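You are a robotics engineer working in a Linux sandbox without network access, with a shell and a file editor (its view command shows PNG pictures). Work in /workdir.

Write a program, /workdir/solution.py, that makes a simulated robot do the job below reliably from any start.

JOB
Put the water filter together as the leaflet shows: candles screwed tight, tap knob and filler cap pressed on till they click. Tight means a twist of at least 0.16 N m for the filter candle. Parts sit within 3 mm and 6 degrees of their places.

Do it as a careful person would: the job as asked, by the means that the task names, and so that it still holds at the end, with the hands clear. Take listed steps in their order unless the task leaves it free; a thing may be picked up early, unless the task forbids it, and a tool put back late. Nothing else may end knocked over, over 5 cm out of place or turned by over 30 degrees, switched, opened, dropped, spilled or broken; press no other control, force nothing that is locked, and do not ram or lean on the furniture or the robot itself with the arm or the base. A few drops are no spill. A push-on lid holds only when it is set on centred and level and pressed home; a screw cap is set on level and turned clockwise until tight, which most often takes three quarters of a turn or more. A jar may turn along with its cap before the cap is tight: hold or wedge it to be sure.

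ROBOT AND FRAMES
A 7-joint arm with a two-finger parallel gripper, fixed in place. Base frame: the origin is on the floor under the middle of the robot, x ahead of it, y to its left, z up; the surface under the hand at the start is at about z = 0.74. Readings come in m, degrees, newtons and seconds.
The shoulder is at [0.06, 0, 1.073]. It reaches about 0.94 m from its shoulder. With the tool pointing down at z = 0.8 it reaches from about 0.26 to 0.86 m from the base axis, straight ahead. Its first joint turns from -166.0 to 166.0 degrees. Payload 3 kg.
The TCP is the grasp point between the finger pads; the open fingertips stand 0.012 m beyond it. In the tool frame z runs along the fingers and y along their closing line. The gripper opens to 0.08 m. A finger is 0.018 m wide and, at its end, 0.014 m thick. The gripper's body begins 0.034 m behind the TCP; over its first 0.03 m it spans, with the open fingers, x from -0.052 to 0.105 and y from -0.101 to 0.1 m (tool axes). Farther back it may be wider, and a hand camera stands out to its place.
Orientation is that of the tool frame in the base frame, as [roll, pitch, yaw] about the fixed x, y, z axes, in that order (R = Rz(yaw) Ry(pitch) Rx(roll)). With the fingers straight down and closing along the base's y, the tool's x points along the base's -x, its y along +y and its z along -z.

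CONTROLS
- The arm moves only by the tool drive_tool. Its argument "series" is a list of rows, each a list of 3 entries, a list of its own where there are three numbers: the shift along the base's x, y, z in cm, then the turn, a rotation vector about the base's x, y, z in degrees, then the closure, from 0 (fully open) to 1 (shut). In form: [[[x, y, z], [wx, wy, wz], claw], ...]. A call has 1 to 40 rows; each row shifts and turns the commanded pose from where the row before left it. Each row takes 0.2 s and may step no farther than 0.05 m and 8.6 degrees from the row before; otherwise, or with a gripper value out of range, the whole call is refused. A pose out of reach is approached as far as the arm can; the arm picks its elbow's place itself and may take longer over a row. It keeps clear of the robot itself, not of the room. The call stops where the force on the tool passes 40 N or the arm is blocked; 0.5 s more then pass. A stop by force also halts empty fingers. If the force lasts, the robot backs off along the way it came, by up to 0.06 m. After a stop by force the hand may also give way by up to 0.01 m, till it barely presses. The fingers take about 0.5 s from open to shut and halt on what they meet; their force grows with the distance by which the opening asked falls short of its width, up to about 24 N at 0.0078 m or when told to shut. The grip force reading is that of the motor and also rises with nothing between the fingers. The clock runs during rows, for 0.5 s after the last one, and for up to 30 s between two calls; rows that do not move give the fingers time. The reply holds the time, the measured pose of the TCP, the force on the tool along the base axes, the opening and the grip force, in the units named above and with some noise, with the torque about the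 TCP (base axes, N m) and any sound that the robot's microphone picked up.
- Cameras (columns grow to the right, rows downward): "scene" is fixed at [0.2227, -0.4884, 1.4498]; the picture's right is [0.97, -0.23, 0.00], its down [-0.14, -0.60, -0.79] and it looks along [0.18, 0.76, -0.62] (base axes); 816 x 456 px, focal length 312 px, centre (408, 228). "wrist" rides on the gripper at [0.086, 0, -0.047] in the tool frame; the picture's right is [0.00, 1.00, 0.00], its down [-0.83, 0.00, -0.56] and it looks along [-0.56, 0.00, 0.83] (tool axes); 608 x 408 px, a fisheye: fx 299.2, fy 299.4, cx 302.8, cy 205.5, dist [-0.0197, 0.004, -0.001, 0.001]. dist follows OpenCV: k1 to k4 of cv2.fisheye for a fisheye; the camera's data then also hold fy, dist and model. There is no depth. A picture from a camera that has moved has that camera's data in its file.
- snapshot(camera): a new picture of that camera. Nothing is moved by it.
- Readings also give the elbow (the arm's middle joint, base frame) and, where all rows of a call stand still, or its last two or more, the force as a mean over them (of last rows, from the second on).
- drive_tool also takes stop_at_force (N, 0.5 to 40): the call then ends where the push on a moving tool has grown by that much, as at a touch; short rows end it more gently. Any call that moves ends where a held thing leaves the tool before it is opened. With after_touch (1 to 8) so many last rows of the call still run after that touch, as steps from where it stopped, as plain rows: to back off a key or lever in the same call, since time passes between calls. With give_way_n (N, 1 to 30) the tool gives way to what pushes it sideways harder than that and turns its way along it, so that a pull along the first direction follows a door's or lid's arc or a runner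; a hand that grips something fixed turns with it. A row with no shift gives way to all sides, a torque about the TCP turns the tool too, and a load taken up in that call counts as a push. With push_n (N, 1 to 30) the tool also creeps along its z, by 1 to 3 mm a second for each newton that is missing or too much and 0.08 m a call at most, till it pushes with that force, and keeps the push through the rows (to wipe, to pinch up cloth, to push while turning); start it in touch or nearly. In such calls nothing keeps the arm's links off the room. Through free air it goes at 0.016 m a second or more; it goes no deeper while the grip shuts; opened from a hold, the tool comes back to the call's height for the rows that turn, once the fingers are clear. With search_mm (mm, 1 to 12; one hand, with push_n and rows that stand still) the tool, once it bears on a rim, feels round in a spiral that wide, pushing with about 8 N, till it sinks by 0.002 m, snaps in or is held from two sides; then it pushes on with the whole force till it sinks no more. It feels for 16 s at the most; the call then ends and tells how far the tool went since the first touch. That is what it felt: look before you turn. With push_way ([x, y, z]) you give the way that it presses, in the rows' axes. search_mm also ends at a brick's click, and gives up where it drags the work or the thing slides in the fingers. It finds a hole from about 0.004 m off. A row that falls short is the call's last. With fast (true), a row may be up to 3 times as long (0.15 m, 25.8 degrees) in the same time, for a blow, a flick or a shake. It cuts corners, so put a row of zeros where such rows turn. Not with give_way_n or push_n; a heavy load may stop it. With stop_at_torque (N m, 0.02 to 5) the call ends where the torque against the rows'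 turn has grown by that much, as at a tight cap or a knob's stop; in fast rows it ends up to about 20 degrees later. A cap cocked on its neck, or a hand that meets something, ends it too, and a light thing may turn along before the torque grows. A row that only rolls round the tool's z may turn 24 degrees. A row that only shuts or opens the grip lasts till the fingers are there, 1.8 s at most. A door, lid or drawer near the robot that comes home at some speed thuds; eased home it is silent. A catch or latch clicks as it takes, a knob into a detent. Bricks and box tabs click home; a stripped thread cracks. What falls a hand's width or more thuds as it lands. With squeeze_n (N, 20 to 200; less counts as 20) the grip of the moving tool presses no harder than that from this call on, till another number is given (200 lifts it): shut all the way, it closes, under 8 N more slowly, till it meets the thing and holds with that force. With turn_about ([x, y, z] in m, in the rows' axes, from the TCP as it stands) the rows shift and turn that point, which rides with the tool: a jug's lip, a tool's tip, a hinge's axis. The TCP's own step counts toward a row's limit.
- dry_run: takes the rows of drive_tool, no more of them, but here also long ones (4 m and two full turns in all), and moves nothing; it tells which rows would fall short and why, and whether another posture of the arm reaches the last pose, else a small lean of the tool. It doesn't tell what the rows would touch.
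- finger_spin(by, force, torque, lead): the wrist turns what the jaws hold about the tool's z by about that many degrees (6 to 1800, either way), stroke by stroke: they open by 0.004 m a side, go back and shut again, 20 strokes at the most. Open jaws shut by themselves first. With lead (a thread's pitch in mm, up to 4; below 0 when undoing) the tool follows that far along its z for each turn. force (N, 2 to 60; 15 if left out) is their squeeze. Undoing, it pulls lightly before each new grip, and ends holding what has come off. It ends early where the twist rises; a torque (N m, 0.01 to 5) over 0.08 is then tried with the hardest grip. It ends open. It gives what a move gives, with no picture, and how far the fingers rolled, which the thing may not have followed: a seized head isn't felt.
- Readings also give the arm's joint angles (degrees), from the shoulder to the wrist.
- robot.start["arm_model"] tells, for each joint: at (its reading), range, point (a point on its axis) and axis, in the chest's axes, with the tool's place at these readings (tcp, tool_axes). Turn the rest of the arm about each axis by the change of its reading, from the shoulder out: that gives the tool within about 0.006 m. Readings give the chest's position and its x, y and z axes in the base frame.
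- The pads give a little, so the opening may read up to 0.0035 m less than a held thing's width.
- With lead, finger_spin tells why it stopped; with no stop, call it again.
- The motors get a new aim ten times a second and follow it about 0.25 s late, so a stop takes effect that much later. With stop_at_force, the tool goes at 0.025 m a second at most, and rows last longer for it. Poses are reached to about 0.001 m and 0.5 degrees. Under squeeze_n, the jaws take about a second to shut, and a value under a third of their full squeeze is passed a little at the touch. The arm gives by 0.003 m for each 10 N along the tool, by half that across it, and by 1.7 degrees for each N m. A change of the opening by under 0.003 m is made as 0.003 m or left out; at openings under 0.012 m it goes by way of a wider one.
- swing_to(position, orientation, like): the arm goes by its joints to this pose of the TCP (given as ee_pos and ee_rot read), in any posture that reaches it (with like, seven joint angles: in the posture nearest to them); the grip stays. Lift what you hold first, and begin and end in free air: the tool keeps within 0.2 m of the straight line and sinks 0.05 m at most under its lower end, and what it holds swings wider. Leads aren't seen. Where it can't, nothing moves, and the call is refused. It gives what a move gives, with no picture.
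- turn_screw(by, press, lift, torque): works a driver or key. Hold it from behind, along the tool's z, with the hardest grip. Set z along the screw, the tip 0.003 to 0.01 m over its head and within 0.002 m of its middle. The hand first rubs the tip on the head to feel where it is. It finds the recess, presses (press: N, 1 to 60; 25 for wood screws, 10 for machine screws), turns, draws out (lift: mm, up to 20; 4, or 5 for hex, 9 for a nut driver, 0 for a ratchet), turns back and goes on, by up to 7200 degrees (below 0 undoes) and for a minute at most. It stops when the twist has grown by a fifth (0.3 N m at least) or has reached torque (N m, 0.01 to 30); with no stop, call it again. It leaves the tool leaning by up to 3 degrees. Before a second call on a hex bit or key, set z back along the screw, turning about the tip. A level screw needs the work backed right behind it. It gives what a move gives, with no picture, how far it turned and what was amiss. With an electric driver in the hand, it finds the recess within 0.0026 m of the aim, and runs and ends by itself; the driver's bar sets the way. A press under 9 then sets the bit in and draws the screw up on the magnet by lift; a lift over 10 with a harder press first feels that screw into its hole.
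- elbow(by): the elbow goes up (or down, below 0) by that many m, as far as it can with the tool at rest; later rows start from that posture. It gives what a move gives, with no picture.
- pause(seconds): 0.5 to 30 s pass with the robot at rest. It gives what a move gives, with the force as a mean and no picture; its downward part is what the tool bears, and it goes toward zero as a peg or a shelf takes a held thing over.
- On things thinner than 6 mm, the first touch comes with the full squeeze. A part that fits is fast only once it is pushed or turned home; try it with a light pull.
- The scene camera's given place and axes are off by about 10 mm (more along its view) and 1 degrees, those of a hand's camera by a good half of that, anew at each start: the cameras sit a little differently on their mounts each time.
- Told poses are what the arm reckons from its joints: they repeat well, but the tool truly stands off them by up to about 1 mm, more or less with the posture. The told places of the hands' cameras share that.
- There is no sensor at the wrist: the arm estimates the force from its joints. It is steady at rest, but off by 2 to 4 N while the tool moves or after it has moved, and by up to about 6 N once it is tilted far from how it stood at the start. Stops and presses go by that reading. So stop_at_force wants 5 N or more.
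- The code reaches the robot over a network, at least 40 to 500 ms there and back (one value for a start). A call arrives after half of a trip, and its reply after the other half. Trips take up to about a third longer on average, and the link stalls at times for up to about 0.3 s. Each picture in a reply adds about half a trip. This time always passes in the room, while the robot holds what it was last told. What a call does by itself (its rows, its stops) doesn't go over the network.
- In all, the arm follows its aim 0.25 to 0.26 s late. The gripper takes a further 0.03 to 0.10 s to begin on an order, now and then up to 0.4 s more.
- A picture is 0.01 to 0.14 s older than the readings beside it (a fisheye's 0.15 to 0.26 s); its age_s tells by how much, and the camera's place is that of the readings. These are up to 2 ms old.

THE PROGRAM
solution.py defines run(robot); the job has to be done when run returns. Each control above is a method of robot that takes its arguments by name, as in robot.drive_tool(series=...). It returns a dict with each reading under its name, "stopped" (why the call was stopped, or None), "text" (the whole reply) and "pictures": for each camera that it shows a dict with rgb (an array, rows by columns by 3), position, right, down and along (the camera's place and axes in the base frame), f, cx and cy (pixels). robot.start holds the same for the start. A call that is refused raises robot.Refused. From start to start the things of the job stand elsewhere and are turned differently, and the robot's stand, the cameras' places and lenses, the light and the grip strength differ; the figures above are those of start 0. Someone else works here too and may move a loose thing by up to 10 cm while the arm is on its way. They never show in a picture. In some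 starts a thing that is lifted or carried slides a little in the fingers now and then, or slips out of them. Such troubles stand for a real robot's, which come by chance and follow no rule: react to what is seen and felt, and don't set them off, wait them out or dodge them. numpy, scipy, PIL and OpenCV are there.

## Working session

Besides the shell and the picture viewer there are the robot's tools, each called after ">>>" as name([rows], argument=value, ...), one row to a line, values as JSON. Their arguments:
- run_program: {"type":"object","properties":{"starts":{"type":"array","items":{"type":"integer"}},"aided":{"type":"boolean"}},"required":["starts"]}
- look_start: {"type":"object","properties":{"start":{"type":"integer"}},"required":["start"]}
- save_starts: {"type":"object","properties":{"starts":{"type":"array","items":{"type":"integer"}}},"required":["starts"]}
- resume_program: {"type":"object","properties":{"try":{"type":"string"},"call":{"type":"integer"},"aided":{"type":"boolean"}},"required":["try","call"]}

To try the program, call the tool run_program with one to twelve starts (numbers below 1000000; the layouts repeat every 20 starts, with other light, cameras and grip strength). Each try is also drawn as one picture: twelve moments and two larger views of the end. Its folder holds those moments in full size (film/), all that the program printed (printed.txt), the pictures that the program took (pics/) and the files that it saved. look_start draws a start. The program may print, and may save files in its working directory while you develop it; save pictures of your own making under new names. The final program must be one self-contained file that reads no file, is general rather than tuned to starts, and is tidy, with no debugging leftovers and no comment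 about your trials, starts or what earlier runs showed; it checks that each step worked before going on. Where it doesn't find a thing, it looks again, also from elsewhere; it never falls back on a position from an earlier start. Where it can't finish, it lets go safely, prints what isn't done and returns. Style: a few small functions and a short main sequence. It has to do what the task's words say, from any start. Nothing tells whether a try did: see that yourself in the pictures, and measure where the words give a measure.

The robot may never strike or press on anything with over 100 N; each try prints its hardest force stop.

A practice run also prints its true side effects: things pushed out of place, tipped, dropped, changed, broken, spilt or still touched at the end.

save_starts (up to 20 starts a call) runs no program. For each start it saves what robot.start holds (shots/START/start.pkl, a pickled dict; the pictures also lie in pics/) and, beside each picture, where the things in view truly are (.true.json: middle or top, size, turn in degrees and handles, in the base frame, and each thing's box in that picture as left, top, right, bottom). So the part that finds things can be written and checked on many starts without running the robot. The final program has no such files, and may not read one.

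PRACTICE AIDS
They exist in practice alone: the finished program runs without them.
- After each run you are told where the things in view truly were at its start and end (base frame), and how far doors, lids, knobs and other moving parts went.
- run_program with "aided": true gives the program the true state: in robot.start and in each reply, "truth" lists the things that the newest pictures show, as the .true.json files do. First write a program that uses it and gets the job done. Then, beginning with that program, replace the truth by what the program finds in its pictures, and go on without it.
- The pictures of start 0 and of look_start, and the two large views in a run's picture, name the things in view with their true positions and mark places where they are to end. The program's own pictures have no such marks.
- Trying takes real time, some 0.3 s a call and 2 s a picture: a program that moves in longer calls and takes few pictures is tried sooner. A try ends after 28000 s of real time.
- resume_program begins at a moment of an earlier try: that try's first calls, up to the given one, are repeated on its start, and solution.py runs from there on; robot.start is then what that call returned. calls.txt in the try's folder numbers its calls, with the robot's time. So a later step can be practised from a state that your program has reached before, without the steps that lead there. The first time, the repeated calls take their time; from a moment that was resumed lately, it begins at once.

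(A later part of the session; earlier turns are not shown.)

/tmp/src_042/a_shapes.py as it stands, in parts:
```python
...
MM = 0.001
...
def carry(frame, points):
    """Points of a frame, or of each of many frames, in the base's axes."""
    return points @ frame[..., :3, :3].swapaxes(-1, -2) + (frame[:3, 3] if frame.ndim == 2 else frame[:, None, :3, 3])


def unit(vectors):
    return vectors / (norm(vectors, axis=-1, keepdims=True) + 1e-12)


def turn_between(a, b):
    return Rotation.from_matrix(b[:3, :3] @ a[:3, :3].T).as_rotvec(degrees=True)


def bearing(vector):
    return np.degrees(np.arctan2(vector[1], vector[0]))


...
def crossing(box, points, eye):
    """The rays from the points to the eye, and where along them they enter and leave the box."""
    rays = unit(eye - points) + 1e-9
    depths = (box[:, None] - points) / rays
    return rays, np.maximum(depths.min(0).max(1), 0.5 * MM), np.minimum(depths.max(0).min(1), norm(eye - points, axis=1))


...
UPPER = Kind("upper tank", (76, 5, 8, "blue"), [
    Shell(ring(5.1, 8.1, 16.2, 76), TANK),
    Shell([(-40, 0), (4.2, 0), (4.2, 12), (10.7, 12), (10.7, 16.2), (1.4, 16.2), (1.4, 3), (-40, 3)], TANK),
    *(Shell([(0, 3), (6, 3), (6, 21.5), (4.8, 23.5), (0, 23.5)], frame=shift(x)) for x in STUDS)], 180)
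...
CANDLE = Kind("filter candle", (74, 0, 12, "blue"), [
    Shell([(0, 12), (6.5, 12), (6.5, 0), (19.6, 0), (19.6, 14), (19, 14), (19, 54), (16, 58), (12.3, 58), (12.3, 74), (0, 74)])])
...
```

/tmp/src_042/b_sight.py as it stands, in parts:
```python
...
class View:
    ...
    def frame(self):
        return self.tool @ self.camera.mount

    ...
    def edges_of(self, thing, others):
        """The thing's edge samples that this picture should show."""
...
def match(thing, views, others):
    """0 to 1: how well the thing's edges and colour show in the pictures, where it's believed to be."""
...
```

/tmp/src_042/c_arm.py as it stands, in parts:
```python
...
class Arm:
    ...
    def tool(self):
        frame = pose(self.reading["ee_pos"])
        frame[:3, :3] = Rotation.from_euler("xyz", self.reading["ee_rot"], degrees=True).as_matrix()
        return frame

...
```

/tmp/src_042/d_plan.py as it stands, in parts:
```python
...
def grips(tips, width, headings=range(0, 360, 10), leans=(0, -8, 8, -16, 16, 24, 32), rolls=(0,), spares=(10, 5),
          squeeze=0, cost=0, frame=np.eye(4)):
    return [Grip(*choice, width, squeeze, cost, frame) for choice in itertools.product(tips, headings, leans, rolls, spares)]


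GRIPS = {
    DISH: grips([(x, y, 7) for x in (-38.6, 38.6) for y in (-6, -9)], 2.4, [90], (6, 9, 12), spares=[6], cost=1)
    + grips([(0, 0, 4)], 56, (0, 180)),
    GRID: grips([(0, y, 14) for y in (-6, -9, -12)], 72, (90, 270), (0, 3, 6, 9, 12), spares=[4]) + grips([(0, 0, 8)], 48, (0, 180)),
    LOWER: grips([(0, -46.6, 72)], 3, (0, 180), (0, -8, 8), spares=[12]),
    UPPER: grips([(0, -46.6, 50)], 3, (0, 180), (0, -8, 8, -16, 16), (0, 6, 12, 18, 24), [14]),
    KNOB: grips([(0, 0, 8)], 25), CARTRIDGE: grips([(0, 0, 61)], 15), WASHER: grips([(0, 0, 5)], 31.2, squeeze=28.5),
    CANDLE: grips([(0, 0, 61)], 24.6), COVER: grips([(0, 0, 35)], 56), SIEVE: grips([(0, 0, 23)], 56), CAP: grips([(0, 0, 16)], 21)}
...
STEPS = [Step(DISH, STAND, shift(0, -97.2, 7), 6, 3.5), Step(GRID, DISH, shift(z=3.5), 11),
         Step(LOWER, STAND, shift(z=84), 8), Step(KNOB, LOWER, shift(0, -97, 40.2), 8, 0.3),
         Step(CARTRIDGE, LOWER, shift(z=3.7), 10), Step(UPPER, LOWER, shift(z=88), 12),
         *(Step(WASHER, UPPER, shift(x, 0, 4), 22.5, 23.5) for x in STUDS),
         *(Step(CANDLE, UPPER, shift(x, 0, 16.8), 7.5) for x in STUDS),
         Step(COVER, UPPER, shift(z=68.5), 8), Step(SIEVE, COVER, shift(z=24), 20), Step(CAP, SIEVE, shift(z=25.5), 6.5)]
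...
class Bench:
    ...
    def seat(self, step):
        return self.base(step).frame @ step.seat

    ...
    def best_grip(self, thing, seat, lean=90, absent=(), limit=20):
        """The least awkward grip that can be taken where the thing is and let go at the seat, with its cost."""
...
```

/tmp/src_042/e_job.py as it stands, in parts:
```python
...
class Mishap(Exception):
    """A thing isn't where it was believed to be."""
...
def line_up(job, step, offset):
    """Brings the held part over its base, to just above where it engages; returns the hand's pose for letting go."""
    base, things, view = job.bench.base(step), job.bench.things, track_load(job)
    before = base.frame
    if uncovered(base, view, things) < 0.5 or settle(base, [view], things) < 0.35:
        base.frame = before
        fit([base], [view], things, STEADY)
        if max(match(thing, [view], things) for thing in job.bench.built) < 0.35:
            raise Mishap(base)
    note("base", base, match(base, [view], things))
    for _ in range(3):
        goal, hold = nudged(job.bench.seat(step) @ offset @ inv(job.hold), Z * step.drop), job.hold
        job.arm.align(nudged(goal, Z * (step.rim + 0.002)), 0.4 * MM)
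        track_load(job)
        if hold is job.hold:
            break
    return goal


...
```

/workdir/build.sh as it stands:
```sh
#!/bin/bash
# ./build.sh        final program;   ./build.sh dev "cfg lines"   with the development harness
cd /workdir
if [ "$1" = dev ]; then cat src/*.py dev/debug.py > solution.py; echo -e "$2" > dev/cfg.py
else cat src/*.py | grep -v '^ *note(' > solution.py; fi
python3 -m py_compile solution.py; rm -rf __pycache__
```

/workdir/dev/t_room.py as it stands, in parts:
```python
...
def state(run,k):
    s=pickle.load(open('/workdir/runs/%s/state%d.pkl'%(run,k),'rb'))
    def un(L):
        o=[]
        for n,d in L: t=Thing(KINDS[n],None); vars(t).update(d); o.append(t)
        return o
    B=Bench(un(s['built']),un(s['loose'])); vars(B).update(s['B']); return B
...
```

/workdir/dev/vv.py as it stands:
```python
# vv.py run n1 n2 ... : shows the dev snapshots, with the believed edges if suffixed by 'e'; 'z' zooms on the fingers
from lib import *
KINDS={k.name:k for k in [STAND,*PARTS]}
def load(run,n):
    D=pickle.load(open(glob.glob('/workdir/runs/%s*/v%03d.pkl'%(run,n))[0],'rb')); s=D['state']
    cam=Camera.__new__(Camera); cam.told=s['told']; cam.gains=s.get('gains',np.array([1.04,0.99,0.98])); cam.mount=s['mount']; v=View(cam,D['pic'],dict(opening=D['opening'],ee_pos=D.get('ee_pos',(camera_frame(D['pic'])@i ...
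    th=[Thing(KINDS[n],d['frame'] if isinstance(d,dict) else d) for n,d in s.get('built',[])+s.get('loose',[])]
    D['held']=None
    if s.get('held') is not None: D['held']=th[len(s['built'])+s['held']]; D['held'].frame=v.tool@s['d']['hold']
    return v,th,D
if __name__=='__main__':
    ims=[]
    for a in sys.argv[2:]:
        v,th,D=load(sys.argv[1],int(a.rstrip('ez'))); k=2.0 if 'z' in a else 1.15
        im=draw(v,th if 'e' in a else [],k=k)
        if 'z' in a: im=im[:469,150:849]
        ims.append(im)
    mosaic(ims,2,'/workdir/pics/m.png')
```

```bash
cd /workdir; python3 - <<'E'
import re
p='src/a_shapes.py'; s=open(p).read()
old='''    """The rays from the points to the eye, and where along them they enter and leave the box."""
    rays = unit(eye - points) + 1e-9
    depths = (box[:, None] - points) / rays
    return rays, np.maximum(depths.min(0).max(1), 0.5 * MM), np.minimum(depths.max(0).min(1), norm(eye - points, axis=1))
'''
new='''    """The rays from the points to just before the eye, and where along them they enter and leave the box."""
    rays, lengths = unit(eye - points) + 1e-9, norm(eye - points, axis=1) - 12 * MM
    depths = (box[:, None] - points) / rays
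    return rays, np.maximum(depths.min(0).max(1), 0.5 * MM), np.minimum(depths.max(0).min(1), lengths)
'''
assert old in s; open(p,'w').write(s.replace(old,new))
E
cat dev/lib.py | head -30; cd dev; cat > t_near.py <<'E'
from vv import *
for run,ns in (('044_start1000',(148,151,159,162,165,169)),('044_start1008',(147,149,152,154))):
    for n in ns:
        v,th,D=load(run,n); t=next(t for t in th if t.kind is UPPER)
        eye=carry(inv(t.frame),v.frame[:3,3])/MM
        print(run,n,'eye',eye.round(1),len(v.edges_of(t,th)),[(b.kind.name.split()[-1],len(v.edges_of(b,th)),round(match(b,[v],th),2)) for b in th[:6]] if n in (154,169) else '')
E
python3 t_near.py; python3 vv.py 044_start1008 149e 154e
```

```text
import os,sys,pickle,glob,time
for f in ('a_shapes','b_sight','c_arm','d_plan'): exec(open(f'/workdir/src/{f}.py').read())
sys.path.insert(0,'/workdir/dev')
from show import mosaic
def draw(view,things,others=None,k=1.5,crop=None):
    im=(255*(view.lens['rgb'][...,::-1]/np.percentile(view.lens['rgb'],99.5)).clip(0,1)**0.75).astype('u1'); im=cv2.resize(im,None,fx=k,fy=k,interpolation=cv2.INTER_CUBIC); al=[]
    for t in things:
        e=view.edges_of(t,others if others is not None else things)
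        if not len(e): continue
        for p in (view.project(carry(t.frame,e[:,0]))+0.5)*k-0.5: cv2.circle(im,(int(p[0]*16),int(p[1]*16)),int(6*k),(0,0,255),-1,cv2.LINE_AA,4); al.append(p)
    if crop and al:
        lo=np.maximum(np.min(al,0)-crop*k,0).astype(int); hi=(np.max(al,0)+crop*k).astype(int); im=im[lo[1]:hi[1],lo[0]:hi[0]]
    return im[::-1,::-1].copy()
TN={'filter stand':STAND,'drip dish':DISH,'drip grid':GRID,'clear lower tank':LOWER,'mineral cartridge':CARTRIDGE,'blue upper tank':UPPER,'red sealing washer':WASHER,'filter cover':COVER,'green filler sieve':SIEVE,'blue tap knob':KNOB,'filter candle':CANDLE,'blue filler cap':CAP}
def truth_things(tr):
    d={(t['name'],tuple(t['centre'])):t for t in tr}; out=[]
    for t in d.values():
        if t['name'] not in TN: continue
        k=TN[t['name']]; T=pose([*t['centre'][:2],t['foot_top_z'][0]],Z*t['yaw'])@shift(y={STAND:39,LOWER:30}.get(k,0)); out.append(Thing(k,T))
    return out
def err(t,TT):
    c=[q for q in TT if q.kind is t.kind]
    if not c: return np.full(4,np.nan)
    q=min(c,key=lambda q:norm(q.place-t.place)); P=t.kind.period
    return np.r_[(t.place-q.place)/MM,((bearing(t.frame[:3,0])-bearing(q.frame[:3,0])+P/2)%P-P/2) if P else 0]
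044_start1000 148 eye [ 97.3 -46.9 150.9] 719 
044_start1000 151 eye [ 96.9 -47.1  75.7] 276 
044_start1000 159 eye [ 98.5 -49.   76. ] 324 
044_start1000 162 eye [ 96.9 -46.7  77.5] 320 
044_start1000 165 eye [ 99.1 -46.4  77. ] 380 
044_start1000 169 eye [ 99.  -46.4  77.1] 381 [('stand', 69, np.float64(0.81)), ('dish', 88, np.float64(0.06)), ('grid', 166, np.float64(0.66)), ('tank', 33, np.float64(0.8)), ('knob', 75, np.float64(0.64)), ('cartridge', 0, 0.0)]
044_start1008 147 eye [ 89.5 -43.7 159.3] 666 
044_start1008 149 eye [ 91.4 -43.2  85.3] 504 
044_start1008 152 eye [ 91.3 -43.4  85.4] 546 
044_start1008 154 eye [ 91.  -44.   84.4] 545 [('stand', 0, 0.0), ('dish', 0, 0.0), ('grid', 0, 0.0), ('tank', 0, 0.0), ('knob', 9, 0.0), ('cartridge', 0, 0.0)]
```

View /workdir/pics/m.png

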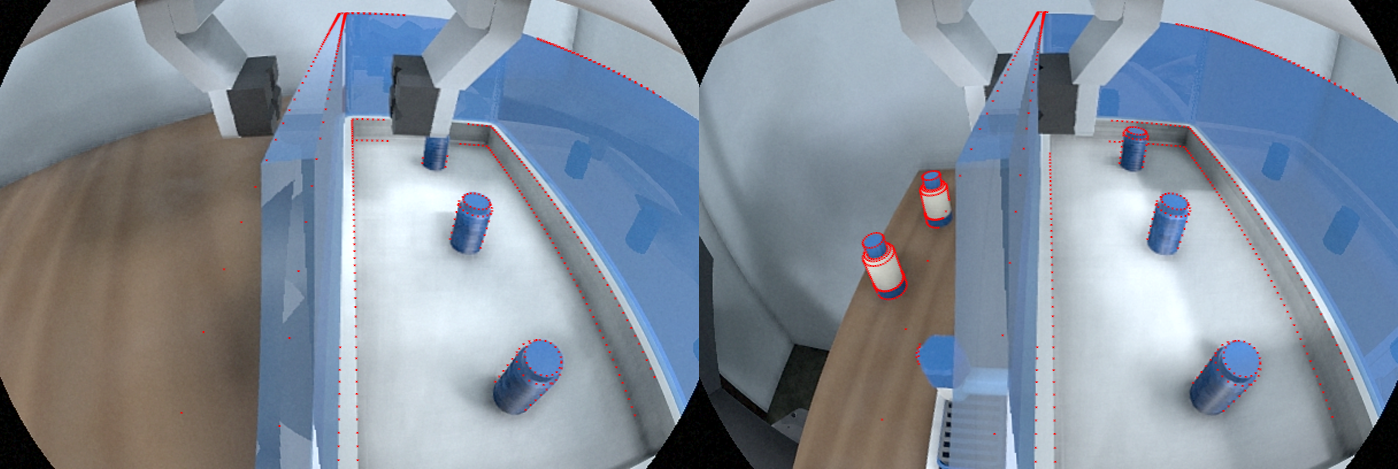

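```bash
cd /workdir/dev; ls; ls ../shots | wc -l; cat t_plan*.py | head -60
```

```text
base.py
calib0.py
cfg.py
collect.py
crop.py
debug.py
e_job_old.py
fk.py
geo.py
lib.py
m1.py
m2.py
meas.py
pre1.py
show.py
st_drop.py
t13.py
t_ask.py
t_bars.py
t_base.py
t_base2.py
t_cal.py
t_cov.py
t_cover.py
t_fallen.py
t_grip.py
t_hold.py
t_lay.py
t_lean.py
t_near.py
t_plan.py
t_right.py
t_right2.py
t_room.py
t_slide.py
t_survey.py
t_wb.py
t_wb2.py
t_x.py
t_zoom.py
vv.py
x1.py
x2.py
x3.py
x30.py
x31.py
x4.py
x5.py
x_tmp.py
121
from lib import *
class R: pass
ims=[]
for run in sys.argv[1:]:
    D=pickle.load(open(run+'/survey.pkl','rb')); r=R(); r.start=D['start']; arm=Arm(r)
    cam=Camera(arm.tool,D['start']['pictures']['wrist']); V=[View(cam,v['pic'],v['opening']) for v in D['views']]
    cam.mount,th=pickle.load(open(run+'/fit.pkl','rb')); S=th[0][1]
    if S[:3,1]@(S[:3,3]-SHOULDER)<0: S=S@spin(Z,180)
    x,y=np.meshgrid(np.arange(-0.55,0.8,0.0018),np.arange(0.4,-0.35,-0.0018)); P=carry(S,np.dstack([x,y,0*x]))
    tot=0;cnt=0
    for v in V:
        seen=v.shows(P.reshape(-1,3)).reshape(x.shape); w=(seen/norm(P-v.frame[:3,3],axis=2)**12)[...,None]
        tot=tot+w*lookup(v.image,v.project(P)); cnt=cnt+w
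    im=tot/(cnt+1e-9); im=(255*(im/np.percentile(im,99.5)).clip(0,1)**0.7).astype('u1')[...,::-1].copy()
    for u in np.arange(-0.5,0.8,0.1):
        for vv in np.arange(-0.3,0.4,0.1): cv2.circle(im,(int((u+0.55)/0.0018),int((0.4-vv)/0.0018)),2,(0,255,255) if abs(u)+abs(vv)>0.01 else (0,0,255),-1)
    ims.append(im)
mosaic(ims,2,'/workdir/pics/m.png')
```

```bash
cd /workdir/dev; cat t_lay.py; head -40 t_room.py; nproc
```

```text
from lib import *
import json
def layout(n):
    tr=[]
    for f in glob.glob(f'/workdir/shots/{n}/pics/*.true.json'):
        j=json.load(open(f)); tr+= j if isinstance(j,list) else j['things']
    return tr
if __name__=='__main__':
    print({k.name:len(k.cloud) for k in [STAND,*PARTS]})
    for n in range(20):
        tr=layout(n); TT=truth_things(tr); st=[t for t in TT if t.kind is STAND]
        S=st[0].frame if st else pose([0.515,0.571,0.74],Z*-45)
        print(n,len(TT),' '.join('%s(%d,%d%s)'%(t.kind.name.split()[-1][:2] if t.kind not in(LOWER,UPPER) else t.kind.name[:2].upper(),*(carry(inv(S),t.place)[:2]/MM),',%d°'%(bearing(t.frame[:3,0])-bearing(S[:3,0])) if t.kind.period else '') for t in sorted(TT,key=lambda t:t.kind.name) if t.kind in (UPPER,LOWER,COVER,WASHER,CANDLE,KNOB)))
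from vv import *
np.set_printoptions(suppress=True,linewidth=200,precision=0)
def state(run,k):
    s=pickle.load(open('/workdir/runs/%s/state%d.pkl'%(run,k),'rb'))
    def un(L):
        o=[]
        for n,d in L: t=Thing(KINDS[n],None); vars(t).update(d); o.append(t)
        return o
    B=Bench(un(s['built']),un(s['loose'])); vars(B).update(s['B']); return B
def plot(B,extra=()):
    im=np.full((520,1000,3),255,'u1'); S=inv(B.built[0].frame); px=lambda p:np.int32(carry(S,p)[:,:2]/MM*[1,-1]+[450,220])
    for t in B.things:
        c=px(t.cloud()); im[c[:,1].clip(0,519),c[:,0].clip(0,999)]=(0,0,0) if t in B.built else (200,0,0) if t.aside else (0,0,200)
    cv2.polylines(im,[px(np.c_[B.area[:,0],np.zeros(len(B.area))])],True,(0,160,0))
    for e in extra: cv2.circle(im,tuple(px(e[None])[0].tolist()),6,(0,200,200),2)
    return im
if __name__=='__main__':
    ims=[]
    for a in sys.argv[1:]:
        run,k=a.split(':'); k=int(k); B=state(run,k); step=STEPS[k]; S=inv(B.built[0].frame); seat=nudged(B.seat(step),Z*step.drop); ex=[]
        print(a)
        for t in B.loose:
            spot=B.free_spot(t,t.place)
            if t.kind is step.kind or t.fallen: print('  ',t.kind.name,carry(S,t.place)/MM,'aside',t.aside,'tilt %.0f'%tilt(t.frame),'to seat %.1f'%B.best_grip(t,seat,LEANS[t.kind])[1],'spot',carry(S,spot[:3,3])/MM,'cost %.1f'%B.best_grip(t,spot)[1],'stretch %.3f'%stretch(facing(t.place,0))); ex.append(spot[:3,3])
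        try: t,g,sp=B.next_move(step); print('  ->',t.kind.name,g.lean,None if sp is None else carry(S,sp[:3,3])/MM)
        except Trouble as e: print('  ->',e)
        ims.append(plot(B,ex))
    cv2.imwrite('/workdir/pics/m.png',cv2.resize(np.vstack(ims),None,fx=.8,fy=.8,interpolation=cv2.INTER_AREA))
2
```

```bash
cd /workdir/dev; cat > t_upper.py <<'E'
from t_room import *
seen={}
for f in sorted(glob.glob('/workdir/runs/0[34]*/state5.pkl')):
    run=f.split('/')[-2]; n=int(run.split('start')[1].split('_')[0])%20; seen[n]=run
G0=GRIPS[UPPER]
G1=grips([(0, -46.6, 50)], 3, (0, 180), (0, -8, 8, -16), (0, 6, 12, 18, 24), [14])
G2=grips([(0, -46.6, 50)], 3, (0, 180), (0, -8, 8, -16,12), (0, 6, 12, 18, 24), [14])
for n,run in sorted(seen.items()):
    try: B=state(run,5)
    except Exception as e: print(n,run,e); continue
    t=next(t for t in B.loose if t.kind is UPPER); seat=B.seat(STEPS[5]); out=[]
    ab=[o for o in B.loose if o.kind is CANDLE]
    for G in G0,G1,G2:
        GRIPS[UPPER]=G; g,c=B.best_grip(t,seat,32,absent=ab)
        out.append('lean %3d roll %2d hd %4d c %.1f'%(g.lean,norm(turn_between(g.tool,g.entry)),bearing(-g.tool[:3,0]),c) if g else 'none')
    print(n,run,(carry(inv(B.built[0].frame),t.place)/MM)[:2],' | '.join(out))
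E
python3 t_upper.py
```

```text
0 044_start1000 [-247.   75.] lean  16 roll  0 hd  180 c 2.8 | lean   0 roll 18 hd  180 c 3.0 | lean   0 roll 18 hd  180 c 3.0
1 039_start81 [-304.   56.] lean   8 roll 11 hd  180 c 3.2 | lean   8 roll 11 hd  180 c 3.2 | lean   8 roll 11 hd  180 c 3.2
2 030_start62 [-276.  103.] lean   0 roll 24 hd  180 c 3.7 | lean   0 roll 24 hd  180 c 3.7 | lean   0 roll 24 hd  180 c 3.7
3 044_start1003 [-230.  119.] lean   0 roll 24 hd  180 c 4.2 | lean   0 roll 24 hd  180 c 4.2 | lean   0 roll 24 hd  180 c 4.2
4 030_start64 [-234.   65.] lean   0 roll 12 hd  180 c 2.4 | lean   0 roll 12 hd  180 c 2.4 | lean   0 roll 12 hd  180 c 2.4
5 030_start65 [-243.   55.] lean   8 roll  0 hd  180 c 2.0 | lean   8 roll  0 hd  180 c 2.0 | lean   8 roll  0 hd  180 c 2.0
7 030_start67 [-262.   86.] lean   0 roll 18 hd  180 c 3.0 | lean   0 roll 18 hd  180 c 3.0 | lean   0 roll 18 hd  180 c 3.0
8 044_start1008 [-239.   73.] lean  16 roll  0 hd  180 c 2.8 | lean   8 roll 11 hd  180 c 3.2 | lean  12 roll  6 hd  180 c 3.0
9 030_start69 [-240.   84.] lean   0 roll  0 hd  180 c 1.3 | lean   0 roll  0 hd  180 c 1.3 | lean   0 roll  0 hd  180 c 1.3
10 039_start70 [-244.   91.] lean   8 roll 18 hd  180 c 3.8 | lean   8 roll 18 hd  180 c 3.8 | lean  12 roll 12 hd  180 c 3.6
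11 039_start71 [-245.  110.] lean   0 roll 24 hd  180 c 3.8 | lean   0 roll 24 hd  180 c 3.8 | lean   0 roll 24 hd  180 c 3.8
12 039_start72 [-266.   99.] lean   0 roll 18 hd  180 c 3.1 | lean   0 roll 18 hd  180 c 3.1 | lean   0 roll 18 hd  180 c 3.1
13 039_start73 [-226.  107.] lean   0 roll 18 hd  180 c 3.2 | lean   0 roll 18 hd  180 c 3.2 | lean   0 roll 18 hd  180 c 3.2
14 039_start74 [-271.   69.] lean   8 roll 11 hd  180 c 3.2 | lean   8 roll 11 hd  180 c 3.2 | lean  12 roll  6 hd  180 c 3.0
16 039_start76 [-315.   67.] lean   0 roll 18 hd  180 c 3.0 | lean   0 roll 18 hd  180 c 3.0 | lean   0 roll 18 hd  180 c 3.0
17 039_start77 [-263.   61.] lean   0 roll 12 hd  180 c 2.4 | lean   0 roll 12 hd  180 c 2.4 | lean   0 roll 12 hd  180 c 2.4
18 030_start58 [-289.   56.] lean   0 roll 12 hd  180 c 2.4 | lean   0 roll 12 hd  180 c 2.4 | lean   0 roll 12 hd  180 c 2.4
19 039_start59 [-296.   78.] lean   0 roll 18 hd  180 c 3.0 | lean   0 roll 18 hd  180 c 3.0 | lean   0 roll 18 hd  180 c 3.0
```

```bash
cd /workdir; python3 - <<'E'
p='src/d_plan.py'; s=open(p).read()
old='''    UPPER: grips([(0, -46.6, 50)], 3, (0, 180), (0, -8, 8, -16, 16), (0, 6, 12, 18, 24), [14]),
'''
new='''    UPPER: grips([(0, -46.6, 50)], 3, (0, 180), (0, -8, 8, -16), (0, 6, 12, 18, 24), [14])
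    + grips([(0, -46.6, 54)], 3, (0, 180), [16], (18, 24), [14], cost=4),
'''
assert old in s; open(p,'w').write(s.replace(old,new))
p='src/e_job.py'; s=open(p).read()
old='''        if max(match(thing, [view], things) for thing in job.bench.built) < 0.35:
            raise Mishap(base)
'''
new='''        shown = [thing for thing in job.bench.built if len(view.edges_of(thing, things)) > 40]
        if shown and max(match(thing, [view], things) for thing in shown) < 0.35:
            raise Mishap(base)
'''
assert old in s; open(p,'w').write(s.replace(old,new))
E
./build.sh dev ""
```

```text
(no output)
```

>>> run_program(starts=[1008,1000,1012,1013,1014,1015,1016,1017,1018,1019,1028,1020], aided=true)

```text
start 1008: the program ran to its end; ended at 1009 s after 359 calls; force stops 0; side effects: none; picture: runs/045_start1008/film.png
truly, at the start (base frame, m): drip dish middle [0.291, 0.5, 0.747], turned -42.0 degrees; drip grid middle [0.373, 0.419, 0.749], turned -33.0 degrees; clear lower tank middle [0.206, 0.681, 0.79], turned -39.0 degrees; mineral cartridge middle [0.317, 0.59, 0.778], turned -63.0 degrees; blue upper tank middle [0.4, 0.793, 0.778], turned -71.0 degrees; red sealing washer middle [0.546, 0.33, 0.744], turned -49.0 degrees; red sealing washer middle [0.507, 0.271, 0.744], turned -13.0 degrees; red sealing washer middle [0.617, 0.317, 0.744], turned -21.0 degrees; filter cover middle [0.762, 0.395, 0.762], turned -36.0 degrees; green filler sieve middle [0.441, 0.336, 0.755], turned -58.0 degrees; blue tap knob middle [0.625, 0.193, 0.749], turned -42.0 degrees; filter candle middle [0.573, 0.416, 0.777], turned -43.0 degrees; filter candle middle [0.618, 0.46, 0.777], turned -61.0 degrees; filter candle middle [0.701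, 0.299, 0.777], turned -61.0 degrees; blue filler cap middle [0.557, 0.226, 0.754], turned -46.0 degrees; filter stand middle [0.488, 0.545, 0.785], turned -45.0 degrees
truly, at the end (base frame, m): drip dish middle [0.446, 0.503, 0.754], turned -45.0 degrees; drip grid middle [0.446, 0.504, 0.76], turned -45.0 degrees; clear lower tank middle [0.494, 0.551, 0.874], turned -45.0 degrees; mineral cartridge middle [0.516, 0.572, 0.866], turned -113.0 degrees; blue upper tank middle [0.515, 0.572, 0.95], turned -45.0 degrees; filter cover middle [0.515, 0.572, 1.003], turned -45.0 degrees; green filler sieve middle [0.514, 0.573, 1.02], turned -49.0 degrees; blue tap knob middle [0.446, 0.504, 0.871], turned 77.0 degrees; blue filler cap middle [0.514, 0.573, 1.044], turned -15.0 degrees; filter stand middle [0.488, 0.545, 0.785], turned -45.0 degrees
DONE

start 1000: the program ran to its end; ended at 1224 s after 412 calls; force stops 0; side effects: none; picture: runs/045_start1000/film.png
truly, at the start (base frame, m): drip dish middle [0.324, 0.45, 0.747], turned -34.0 degrees; drip grid middle [0.429, 0.383, 0.749], turned -34.0 degrees; clear lower tank middle [0.231, 0.699, 0.79], turned -44.0 degrees; mineral cartridge middle [0.292, 0.549, 0.778], turned -42.0 degrees; blue upper tank middle [0.393, 0.799, 0.778], turned -66.0 degrees; red sealing washer middle [0.55, 0.358, 0.744], turned -12.0 degrees; red sealing washer middle [0.605, 0.31, 0.744], turned -53.0 degrees; red sealing washer middle [0.643, 0.27, 0.744], turned -40.0 degrees; filter cover middle [0.758, 0.42, 0.762], turned -54.0 degrees; green filler sieve middle [0.484, 0.293, 0.755], turned -56.0 degrees; blue tap knob middle [0.654, 0.199, 0.749], turned -48.0 degrees; filter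 candle middle [0.602, 0.422, 0.777], turned -52.0 degrees; filter candle middle [0.662, 0.335, 0.777], turned -54.0 degrees; filter candle middle [0.725, 0.255, 0.777], turned -61.0 degrees; blue filler cap middle [0.561, 0.223, 0.754], turned -45.0 degrees; filter stand middle [0.488, 0.545, 0.785], turned -45.0 degrees
truly, at the end (base frame, m): drip dish middle [0.446, 0.503, 0.754], turned -45.0 degrees; drip grid middle [0.446, 0.504, 0.76], turned -45.0 degrees; clear lower tank middle [0.494, 0.551, 0.874], turned -45.0 degrees; mineral cartridge middle [0.516, 0.573, 0.866], turned -22.0 degrees; blue upper tank middle [0.515, 0.572, 0.95], turned -44.0 degrees; filter cover middle [0.515, 0.573, 1.003], turned -44.0 degrees; green filler sieve middle [0.515, 0.573, 1.02], turned -35.0 degrees; blue tap knob middle [0.447, 0.503, 0.871], turned -57.0 degrees; blue filler cap middle [0.515, 0.573, 1.044], turned -14.0 degrees; filter stand middle [0.488, 0.545, 0.785], turned -45.0 degrees
DONE

start 1012: the program ran to its end; ended at 1084 s after 359 calls; force stops 0; side effects: none; picture: runs/045_start1012/film.png
truly, at the start (base frame, m): drip dish middle [0.336, 0.482, 0.747], turned -38.0 degrees; drip grid middle [0.407, 0.381, 0.749], turned -23.0 degrees; clear lower tank middle [0.231, 0.689, 0.79], turned -42.0 degrees; mineral cartridge middle [0.247, 0.52, 0.778], turned -34.0 degrees; blue upper tank middle [0.398, 0.83, 0.778], turned -17.0 degrees; red sealing washer middle [0.563, 0.369, 0.744], turned -47.0 degrees; red sealing washer middle [0.713, 0.311, 0.744], turned -23.0 degrees; red sealing washer middle [0.595, 0.298, 0.744], turned -74.0 degrees; filter cover middle [0.727, 0.46, 0.762], turned -48.0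 degrees; green filler sieve middle [0.483, 0.297, 0.755], turned -38.0 degrees; blue tap knob middle [0.683, 0.173, 0.749], turned -70.0 degrees; filter candle middle [0.589, 0.432, 0.777], turned -34.0 degrees; filter candle middle [0.635, 0.349, 0.777], turned -76.0 degrees; filter candle middle [0.735, 0.245, 0.777], turned -66.0 degrees; blue filler cap middle [0.54, 0.238, 0.754], turned -43.0 degrees
truly, at the end (base frame, m): drip dish middle [0.446, 0.504, 0.754], turned -45.0 degrees; drip grid middle [0.446, 0.504, 0.76], turned -46.0 degrees; clear lower tank middle [0.494, 0.551, 0.874], turned -45.0 degrees; mineral cartridge middle [0.515, 0.572, 0.866], turned -44.0 degrees; blue upper tank middle [0.515, 0.573, 0.95], turned -45.0 degrees; filter cover middle [0.515, 0.573, 1.003], turned -45.0 degrees; green filler sieve middle [0.514, 0.573, 1.02], turned -36.0 degrees; blue tap knob middle [0.446, 0.504, 0.871], turned -89.0 degrees; blue filler cap middle [0.514, 0.573, 1.045], turned -23.0 degrees
DONE

start 1013: the program ran to its end; ended at 960 s after 354 calls; force stops 0; side effects: none; picture: runs/045_start1013/film.png
truly, at the start (base frame, m): drip dish middle [0.328, 0.476, 0.747], turned -38.0 degrees; drip grid middle [0.393, 0.407, 0.749], turned -43.0 degrees; clear lower tank middle [0.2, 0.694, 0.79], turned -58.0 degrees; mineral cartridge middle [0.26, 0.531, 0.778], turned -40.0 degrees; blue upper tank middle [0.431, 0.808, 0.778], turned -48.0 degrees; red sealing washer middle [0.547, 0.356, 0.744], turned -38.0 degrees; red sealing washer middle [0.679, 0.298, 0.744], turned -31.0 degrees; red sealing washer middle [0.634, 0.238, 0.744], turned -52.0 degrees; filter cover middle [0.72, 0.429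, 0.762], turned -41.0 degrees; green filler sieve middle [0.485, 0.303, 0.755], turned -73.0 degrees; blue tap knob middle [0.698, 0.221, 0.749], turned -20.0 degrees; filter candle middle [0.572, 0.411, 0.777], turned -37.0 degrees; filter candle middle [0.628, 0.355, 0.777], turned -29.0 degrees; filter candle middle [0.752, 0.258, 0.777], turned -39.0 degrees; blue filler cap middle [0.543, 0.227, 0.754], turned -53.0 degrees; filter stand middle [0.488, 0.544, 0.785], turned -45.0 degrees
truly, at the end (base frame, m): drip dish middle [0.447, 0.504, 0.754], turned -45.0 degrees; drip grid middle [0.448, 0.504, 0.76], turned -46.0 degrees; clear lower tank middle [0.494, 0.55, 0.874], turned -45.0 degrees; mineral cartridge middle [0.515, 0.572, 0.866], turned -50.0 degrees; blue upper tank middle [0.515, 0.572, 0.95], turned -44.0 degrees; filter cover middle [0.514, 0.572, 1.003], turned -44.0 degrees; green filler sieve middle [0.513, 0.572, 1.02], turned -71.0 degrees; blue tap knob middle [0.447, 0.503, 0.872], turned 49.0 degrees; blue filler cap middle [0.513, 0.572, 1.044], turned -23.0 degrees; filter stand middle [0.488, 0.545, 0.785], turned -45.0 degrees
DONE

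start 1014: the program ran to its end; ended at 1152 s after 395 calls; force stops 0; side effects: none; picture: runs/045_start1014/film.png
truly, at the start (base frame, m): drip dish middle [0.328, 0.478, 0.747], turned -40.0 degrees; drip grid middle [0.402, 0.394, 0.749], turned -60.0 degrees; clear lower tank middle [0.193, 0.695, 0.79], turned -54.0 degrees; mineral cartridge middle [0.267, 0.534, 0.778], turned -55.0 degrees; blue upper tank middle [0.372, 0.813, 0.778], turned -65.0 degrees; red sealing washer middle [0.519, 0.37, 0.744], turned -40.0 degrees; red sealing washer middle [0.582, 0.394, 0.744], turned -44.0 degrees; red sealing washer middle [0.667, 0.232, 0.744], turned -46.0 degrees; filter cover middle [0.774, 0.377, 0.762], turned -52.0 degrees; green filler sieve middle [0.483, 0.304, 0.755], turned -43.0 degrees; blue tap knob middle [0.722, 0.198, 0.749], turned -52.0 degrees; filter candle middle [0.62, 0.455, 0.777], turned -28.0 degrees; filter candle middle [0.644, 0.351, 0.777], turned -35.0 degrees; filter candle middle [0.71, 0.29, 0.777], turned -41.0 degrees; blue filler cap middle [0.552, 0.248, 0.754], turned -34.0 degrees; filter stand middle [0.488, 0.545, 0.785], turned -45.0 degrees
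truly, at the end (base frame, m): drip dish middle [0.447, 0.503, 0.754], turned -45.0 degrees; drip grid middle [0.446, 0.503, 0.76], turned -45.0 degrees; clear lower tank middle [0.494, 0.552, 0.874], turned -45.0 degrees; mineral cartridge middle [0.515, 0.573, 0.866], turned -65.0 degrees; blue upper tank middle [0.515, 0.573, 0.95], turned -45.0 degrees; filter cover middle [0.516, 0.573, 1.003], turned -45.0 degrees; green filler sieve middle [0.516, 0.573, 1.02], turned -53.0 degrees; blue tap knob middle [0.447, 0.505, 0.871], turned 48.0 degrees; blue filler cap middle [0.516, 0.573, 1.044], turned -14.0 degrees; filter stand middle [0.488, 0.545, 0.785], turned -45.0 degrees
DONE

start 1015: the program ran to its end; ended at 952 s after 355 calls; force stops 0; side effects: none; picture: runs/045_start1015/film.png
truly, at the start (base frame, m): drip dish middle [0.359, 0.472, 0.747], turned -44.0 degrees; drip grid middle [0.416, 0.359, 0.749], turned -53.0 degrees; clear lower tank middle [0.276, 0.65, 0.79], turned -46.0 degrees; mineral cartridge middle [0.23, 0.533, 0.778], turned -30.0 degrees; blue upper tank middle [0.367, 0.842, 0.778], turned -47.0 degrees; red sealing washer middle [0.557, 0.362, 0.744], turned -34.0 degrees; red sealing washer middle [0.585, 0.305, 0.744], turned -65.0 degrees; red sealing washer middle [0.662, 0.245, 0.744], turned -57.0 degrees; filter cover middle [0.766, 0.419, 0.762], turned -55.0 degrees; green filler sieve middle [0.493, 0.3, 0.755], turned -42.0 degrees; blue tap knob middle [0.614, 0.198, 0.749], turned -31.0 degrees; filter candle middle [0.605, 0.41, 0.777], turned -60.0 degrees; filter candle middle [0.66, 0.359, 0.777], turned -63.0 degrees; filter candle middle [0.737, 0.28, 0.777], turned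 -29.0 degrees; blue filler cap middle [0.55, 0.238, 0.754], turned -33.0 degrees; filter stand middle [0.488, 0.545, 0.785], turned -45.0 degrees
truly, at the end (base frame, m): drip dish middle [0.446, 0.504, 0.754], turned -45.0 degrees; drip grid middle [0.446, 0.504, 0.76], turned -46.0 degrees; clear lower tank middle [0.494, 0.551, 0.874], turned -45.0 degrees; mineral cartridge middle [0.515, 0.572, 0.866], turned -60.0 degrees; blue upper tank middle [0.515, 0.573, 0.95], turned -46.0 degrees; filter cover middle [0.516, 0.573, 1.003], turned -46.0 degrees; green filler sieve middle [0.515, 0.574, 1.02], turned -43.0 degrees; blue tap knob middle [0.447, 0.504, 0.871], turned 69.0 degrees; blue filler cap middle [0.515, 0.574, 1.044], turned 114.0 degrees; filter stand middle [0.488, 0.545, 0.785], turned -45.0 degrees
DONE

start 1016: the program ran to its end; ended at 1036 s after 402 calls; force stops 0; side effects: none; picture: runs/045_start1016/film.png
truly, at the start (base frame, m): drip dish middle [0.34, 0.463, 0.747], turned -51.0 degrees; drip grid middle [0.437, 0.373, 0.749], turned -52.0 degrees; clear lower tank middle [0.205, 0.704, 0.79], turned -44.0 degrees; mineral cartridge middle [0.255, 0.558, 0.778], turned -47.0 degrees; blue upper tank middle [0.339, 0.842, 0.778], turned -19.0 degrees; red sealing washer middle [0.534, 0.359, 0.744], turned -42.0 degrees; red sealing washer middle [0.617, 0.459, 0.744], turned -7.0 degrees; red sealing washer middle [0.683, 0.232, 0.744], turned -23.0 degrees; filter cover middle [0.772, 0.387, 0.762], turned -36.0 degrees; green filler sieve middle [0.492, 0.308, 0.755], turned -45.0 degrees; blue tap knob middle [0.741, 0.185, 0.749], turned -57.0 degrees; filter candle middle [0.594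, 0.38, 0.777], turned -50.0 degrees; filter candle middle [0.66, 0.346, 0.777], turned -15.0 degrees; filter candle middle [0.741, 0.269, 0.777], turned -29.0 degrees; blue filler cap middle [0.556, 0.232, 0.754], turned -41.0 degrees
truly, at the end (base frame, m): drip dish middle [0.446, 0.504, 0.754], turned -45.0 degrees; drip grid middle [0.446, 0.505, 0.76], turned -45.0 degrees; clear lower tank middle [0.494, 0.552, 0.874], turned -45.0 degrees; mineral cartridge middle [0.514, 0.573, 0.866], turned -63.0 degrees; blue upper tank middle [0.515, 0.573, 0.95], turned -46.0 degrees; filter cover middle [0.515, 0.574, 1.003], turned -46.0 degrees; blue tap knob middle [0.446, 0.504, 0.871], turned 53.0 degrees
DONE

start 1017: the program ran to its end; ended at 1034 s after 392 calls; force stops 0; side effects: none; picture: runs/045_start1017/film.png
truly, at the start (base frame, m): drip dish middle [0.35, 0.472, 0.747], turned -36.0 degrees; drip grid middle [0.437, 0.385, 0.749], turned -49.0 degrees; clear lower tank middle [0.209, 0.717, 0.79], turned -42.0 degrees; mineral cartridge middle [0.253, 0.545, 0.778], turned -68.0 degrees; blue upper tank middle [0.373, 0.801, 0.778], turned -55.0 degrees; red sealing washer middle [0.524, 0.364, 0.744], turned -75.0 degrees; red sealing washer middle [0.581, 0.329, 0.744], turned -43.0 degrees; red sealing washer middle [0.678, 0.303, 0.744], turned -21.0 degrees; filter cover middle [0.756, 0.458, 0.762], turned -39.0 degrees; green filler sieve middle [0.492, 0.303, 0.755], turned -46.0 degrees; blue tap knob middle [0.629, 0.188, 0.749], turned -53.0 degrees; filter candle middle [0.594, 0.429, 0.777], turned -57.0 degrees; filter candle middle [0.637, 0.377, 0.777], turned -61.0 degrees; filter candle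 middle [0.722, 0.237, 0.777], turned -27.0 degrees; blue filler cap middle [0.566, 0.218, 0.754], turned -44.0 degrees
truly, at the end (base frame, m): drip dish middle [0.447, 0.503, 0.754], turned -45.0 degrees; drip grid middle [0.447, 0.502, 0.76], turned -45.0 degrees; clear lower tank middle [0.493, 0.551, 0.874], turned -45.0 degrees; mineral cartridge middle [0.514, 0.573, 0.866], turned -77.0 degrees; blue upper tank middle [0.514, 0.573, 0.95], turned -45.0 degrees; filter cover middle [0.514, 0.573, 1.003], turned -45.0 degrees; green filler sieve middle [0.513, 0.574, 1.02], turned -35.0 degrees; blue tap knob middle [0.446, 0.504, 0.872], turned 38.0 degrees; blue filler cap middle [0.513, 0.574, 1.044], turned -13.0 degrees
DONE

start 1018: the program ran to its end; ended at 1388 s after 542 calls; force stops 0; side effects: none; picture: runs/045_start1018/film.png
truly, at the start (base frame, m): drip dish middle [0.336, 0.477, 0.747], turned -66.0 degrees; drip grid middle [0.437, 0.387, 0.749], turned -42.0 degrees; clear lower tank middle [0.202, 0.675, 0.79], turned -61.0 degrees; mineral cartridge middle [0.256, 0.536, 0.778], turned -49.0 degrees; blue upper tank middle [0.351, 0.816, 0.778], turned -43.0 degrees; red sealing washer middle [0.52, 0.364, 0.744], turned -59.0 degrees; red sealing washer middle [0.7, 0.313, 0.744], turned -52.0 degrees; red sealing washer middle [0.613, 0.282, 0.744], turned -28.0 degrees; filter cover middle [0.72, 0.427, 0.762], turned -45.0 degrees; green filler sieve middle [0.483, 0.308, 0.755], turned -45.0 degrees; blue tap knob middle [0.631, 0.16, 0.749], turned -52.0 degrees; filter candle middle [0.594, 0.417, 0.777], turned -46.0 degrees; filter candle middle [0.646, 0.349, 0.777], turned -62.0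 degrees; filter candle middle [0.72, 0.243, 0.777], turned -33.0 degrees; blue filler cap middle [0.558, 0.243, 0.754], turned -46.0 degrees
truly, at the end (base frame, m): drip dish middle [0.447, 0.504, 0.754], turned -45.0 degrees; drip grid middle [0.446, 0.504, 0.76], turned -45.0 degrees; clear lower tank middle [0.494, 0.551, 0.874], turned -45.0 degrees; mineral cartridge middle [0.516, 0.572, 0.866], turned -70.0 degrees; blue upper tank middle [0.516, 0.572, 0.95], turned -46.0 degrees; filter cover middle [0.515, 0.571, 1.003], turned -46.0 degrees; green filler sieve middle [0.514, 0.572, 1.02], turned -46.0 degrees; blue tap knob middle [0.447, 0.504, 0.871], turned 27.0 degrees; blue filler cap middle [0.514, 0.572, 1.044], turned -26.0 degrees
DONE

start 1019: the program ran to its end; ended at 1221 s after 438 calls; force stops 0; side effects: none; picture: runs/045_start1019/film.png
truly, at the start (base frame, m): drip dish middle [0.326, 0.436, 0.747], turned -44.0 degrees; drip grid middle [0.411, 0.376, 0.749], turned -52.0 degrees; clear lower tank middle [0.19, 0.67, 0.79], turned -56.0 degrees; mineral cartridge middle [0.263, 0.529, 0.778], turned -62.0 degrees; blue upper tank middle [0.361, 0.836, 0.778], turned -23.0 degrees; red sealing washer middle [0.533, 0.371, 0.744], turned -52.0 degrees; red sealing washer middle [0.678, 0.296, 0.744], turned -33.0 degrees; red sealing washer middle [0.599, 0.316, 0.744], turned -45.0 degrees; filter cover middle [0.748, 0.537, 0.762], turned -39.0 degrees; green filler sieve middle [0.479, 0.299, 0.755], turned -52.0 degrees; blue tap knob middle [0.716, 0.258, 0.749], turned -12.0 degrees; filter candle middle [0.624, 0.398, 0.777], turned -45.0 degrees; filter candle middle [0.73, 0.383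, 0.777], turned -8.0 degrees; filter candle middle [0.769, 0.298, 0.777], turned -46.0 degrees; blue filler cap middle [0.548, 0.25, 0.754], turned -34.0 degrees
truly, at the end (base frame, m): drip dish middle [0.448, 0.504, 0.754], turned -45.0 degrees; drip grid middle [0.447, 0.504, 0.76], turned -46.0 degrees; clear lower tank middle [0.494, 0.551, 0.874], turned -45.0 degrees; mineral cartridge middle [0.515, 0.572, 0.866], turned -82.0 degrees; blue upper tank middle [0.516, 0.571, 0.95], turned -46.0 degrees; filter cover middle [0.758, 0.545, 0.762], turned -39.0 degrees; green filler sieve middle [0.155, 0.634, 0.755], turned 19.0 degrees; blue tap knob middle [0.446, 0.504, 0.871], turned 88.0 degrees; filter candle middle [0.474, 0.614, 0.961], turned -41.0 degrees; filter candle middle [0.516, 0.571, 0.961], turned 54.0 degrees; filter candle middle [0.558, 0.529, 0.961], turned -111.0 degrees; blue filler cap middle [0.727, 0.275, 0.754], turned 126.0 degrees
FAILED Trouble('the hand has no room to take the cover')

start 1028: the program ran to its end; ended at 976 s after 361 calls; force stops 0; side effects: none; picture: runs/045_start1028/film.png
truly, at the start (base frame, m): drip dish middle [0.291, 0.499, 0.747], turned -42.0 degrees; drip grid middle [0.373, 0.419, 0.749], turned -33.0 degrees; clear lower tank middle [0.206, 0.681, 0.79], turned -39.0 degrees; mineral cartridge middle [0.317, 0.59, 0.778], turned -63.0 degrees; blue upper tank middle [0.4, 0.793, 0.778], turned -71.0 degrees; red sealing washer middle [0.546, 0.33, 0.744], turned -49.0 degrees; red sealing washer middle [0.507, 0.27, 0.744], turned -13.0 degrees; red sealing washer middle [0.618, 0.316, 0.744], turned -21.0 degrees; filter cover middle [0.762, 0.395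, 0.762], turned -36.0 degrees; green filler sieve middle [0.442, 0.336, 0.755], turned -58.0 degrees; blue tap knob middle [0.625, 0.193, 0.749], turned -42.0 degrees; filter candle middle [0.573, 0.416, 0.777], turned -43.0 degrees; filter candle middle [0.618, 0.46, 0.777], turned -61.0 degrees; filter candle middle [0.701, 0.299, 0.777], turned -61.0 degrees; blue filler cap middle [0.557, 0.226, 0.754], turned -46.0 degrees; filter stand middle [0.488, 0.544, 0.785], turned -45.0 degrees
truly, at the end (base frame, m): drip dish middle [0.447, 0.504, 0.754], turned -45.0 degrees; drip grid middle [0.446, 0.505, 0.76], turned -44.0 degrees; clear lower tank middle [0.494, 0.551, 0.874], turned -45.0 degrees; mineral cartridge middle [0.515, 0.572, 0.866], turned -102.0 degrees; blue upper tank middle [0.514, 0.572, 0.95], turned -44.0 degrees; filter cover middle [0.514, 0.572, 1.003], turned -44.0 degrees; green filler sieve middle [0.514, 0.573, 1.02], turned -46.0 degrees; blue tap knob middle [0.446, 0.503, 0.871], turned 78.0 degrees; blue filler cap middle [0.514, 0.573, 1.044], turned -14.0 degrees; filter stand middle [0.488, 0.544, 0.785], turned -45.0 degrees
DONE

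start 1020: the program ran to its end; ended at 979 s after 351 calls; force stops 0; side effects: none; picture: runs/045_start1020/film.png
truly, at the start (base frame, m): drip dish middle [0.324, 0.45, 0.747], turned -34.0 degrees; drip grid middle [0.429, 0.383, 0.749], turned -34.0 degrees; clear lower tank middle [0.231, 0.699, 0.79], turned -44.0 degrees; mineral cartridge middle [0.292, 0.549, 0.778], turned -42.0 degrees; blue upper tank middle [0.393, 0.799, 0.778], turned -66.0 degrees; red sealing washer middle [0.55, 0.358, 0.744], turned -12.0 degrees; red sealing washer middle [0.605, 0.31, 0.744], turned -53.0 degrees; red sealing washer middle [0.643, 0.27, 0.744], turned -40.0 degrees; filter cover middle [0.758, 0.42, 0.762], turned -54.0 degrees; green filler sieve middle [0.484, 0.293, 0.755], turned -56.0 degrees; blue tap knob middle [0.654, 0.199, 0.749], turned -48.0 degrees; filter candle middle [0.602, 0.422, 0.777], turned -52.0 degrees; filter candle middle [0.662, 0.335, 0.777], turned -54.0 degrees; filter candle middle [0.725, 0.255, 0.777], turned -61.0 degrees; blue filler cap middle [0.561, 0.223, 0.754], turned -45.0 degrees
truly, at the end (base frame, m): drip dish middle [0.446, 0.504, 0.754], turned -45.0 degrees; drip grid middle [0.446, 0.505, 0.76], turned -45.0 degrees; clear lower tank middle [0.494, 0.551, 0.874], turned -45.0 degrees; mineral cartridge middle [0.515, 0.572, 0.866], turned -32.0 degrees; blue upper tank middle [0.515, 0.572, 0.95], turned -45.0 degrees; filter cover middle [0.516, 0.572, 1.003], turned -45.0 degrees; green filler sieve middle [0.515, 0.572, 1.02], turned -47.0 degrees; blue tap knob middle [0.446, 0.504, 0.871], turned -58.0 degrees; blue filler cap middle [0.515, 0.572, 1.044], turned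 -15.0 degrees
DONE
```

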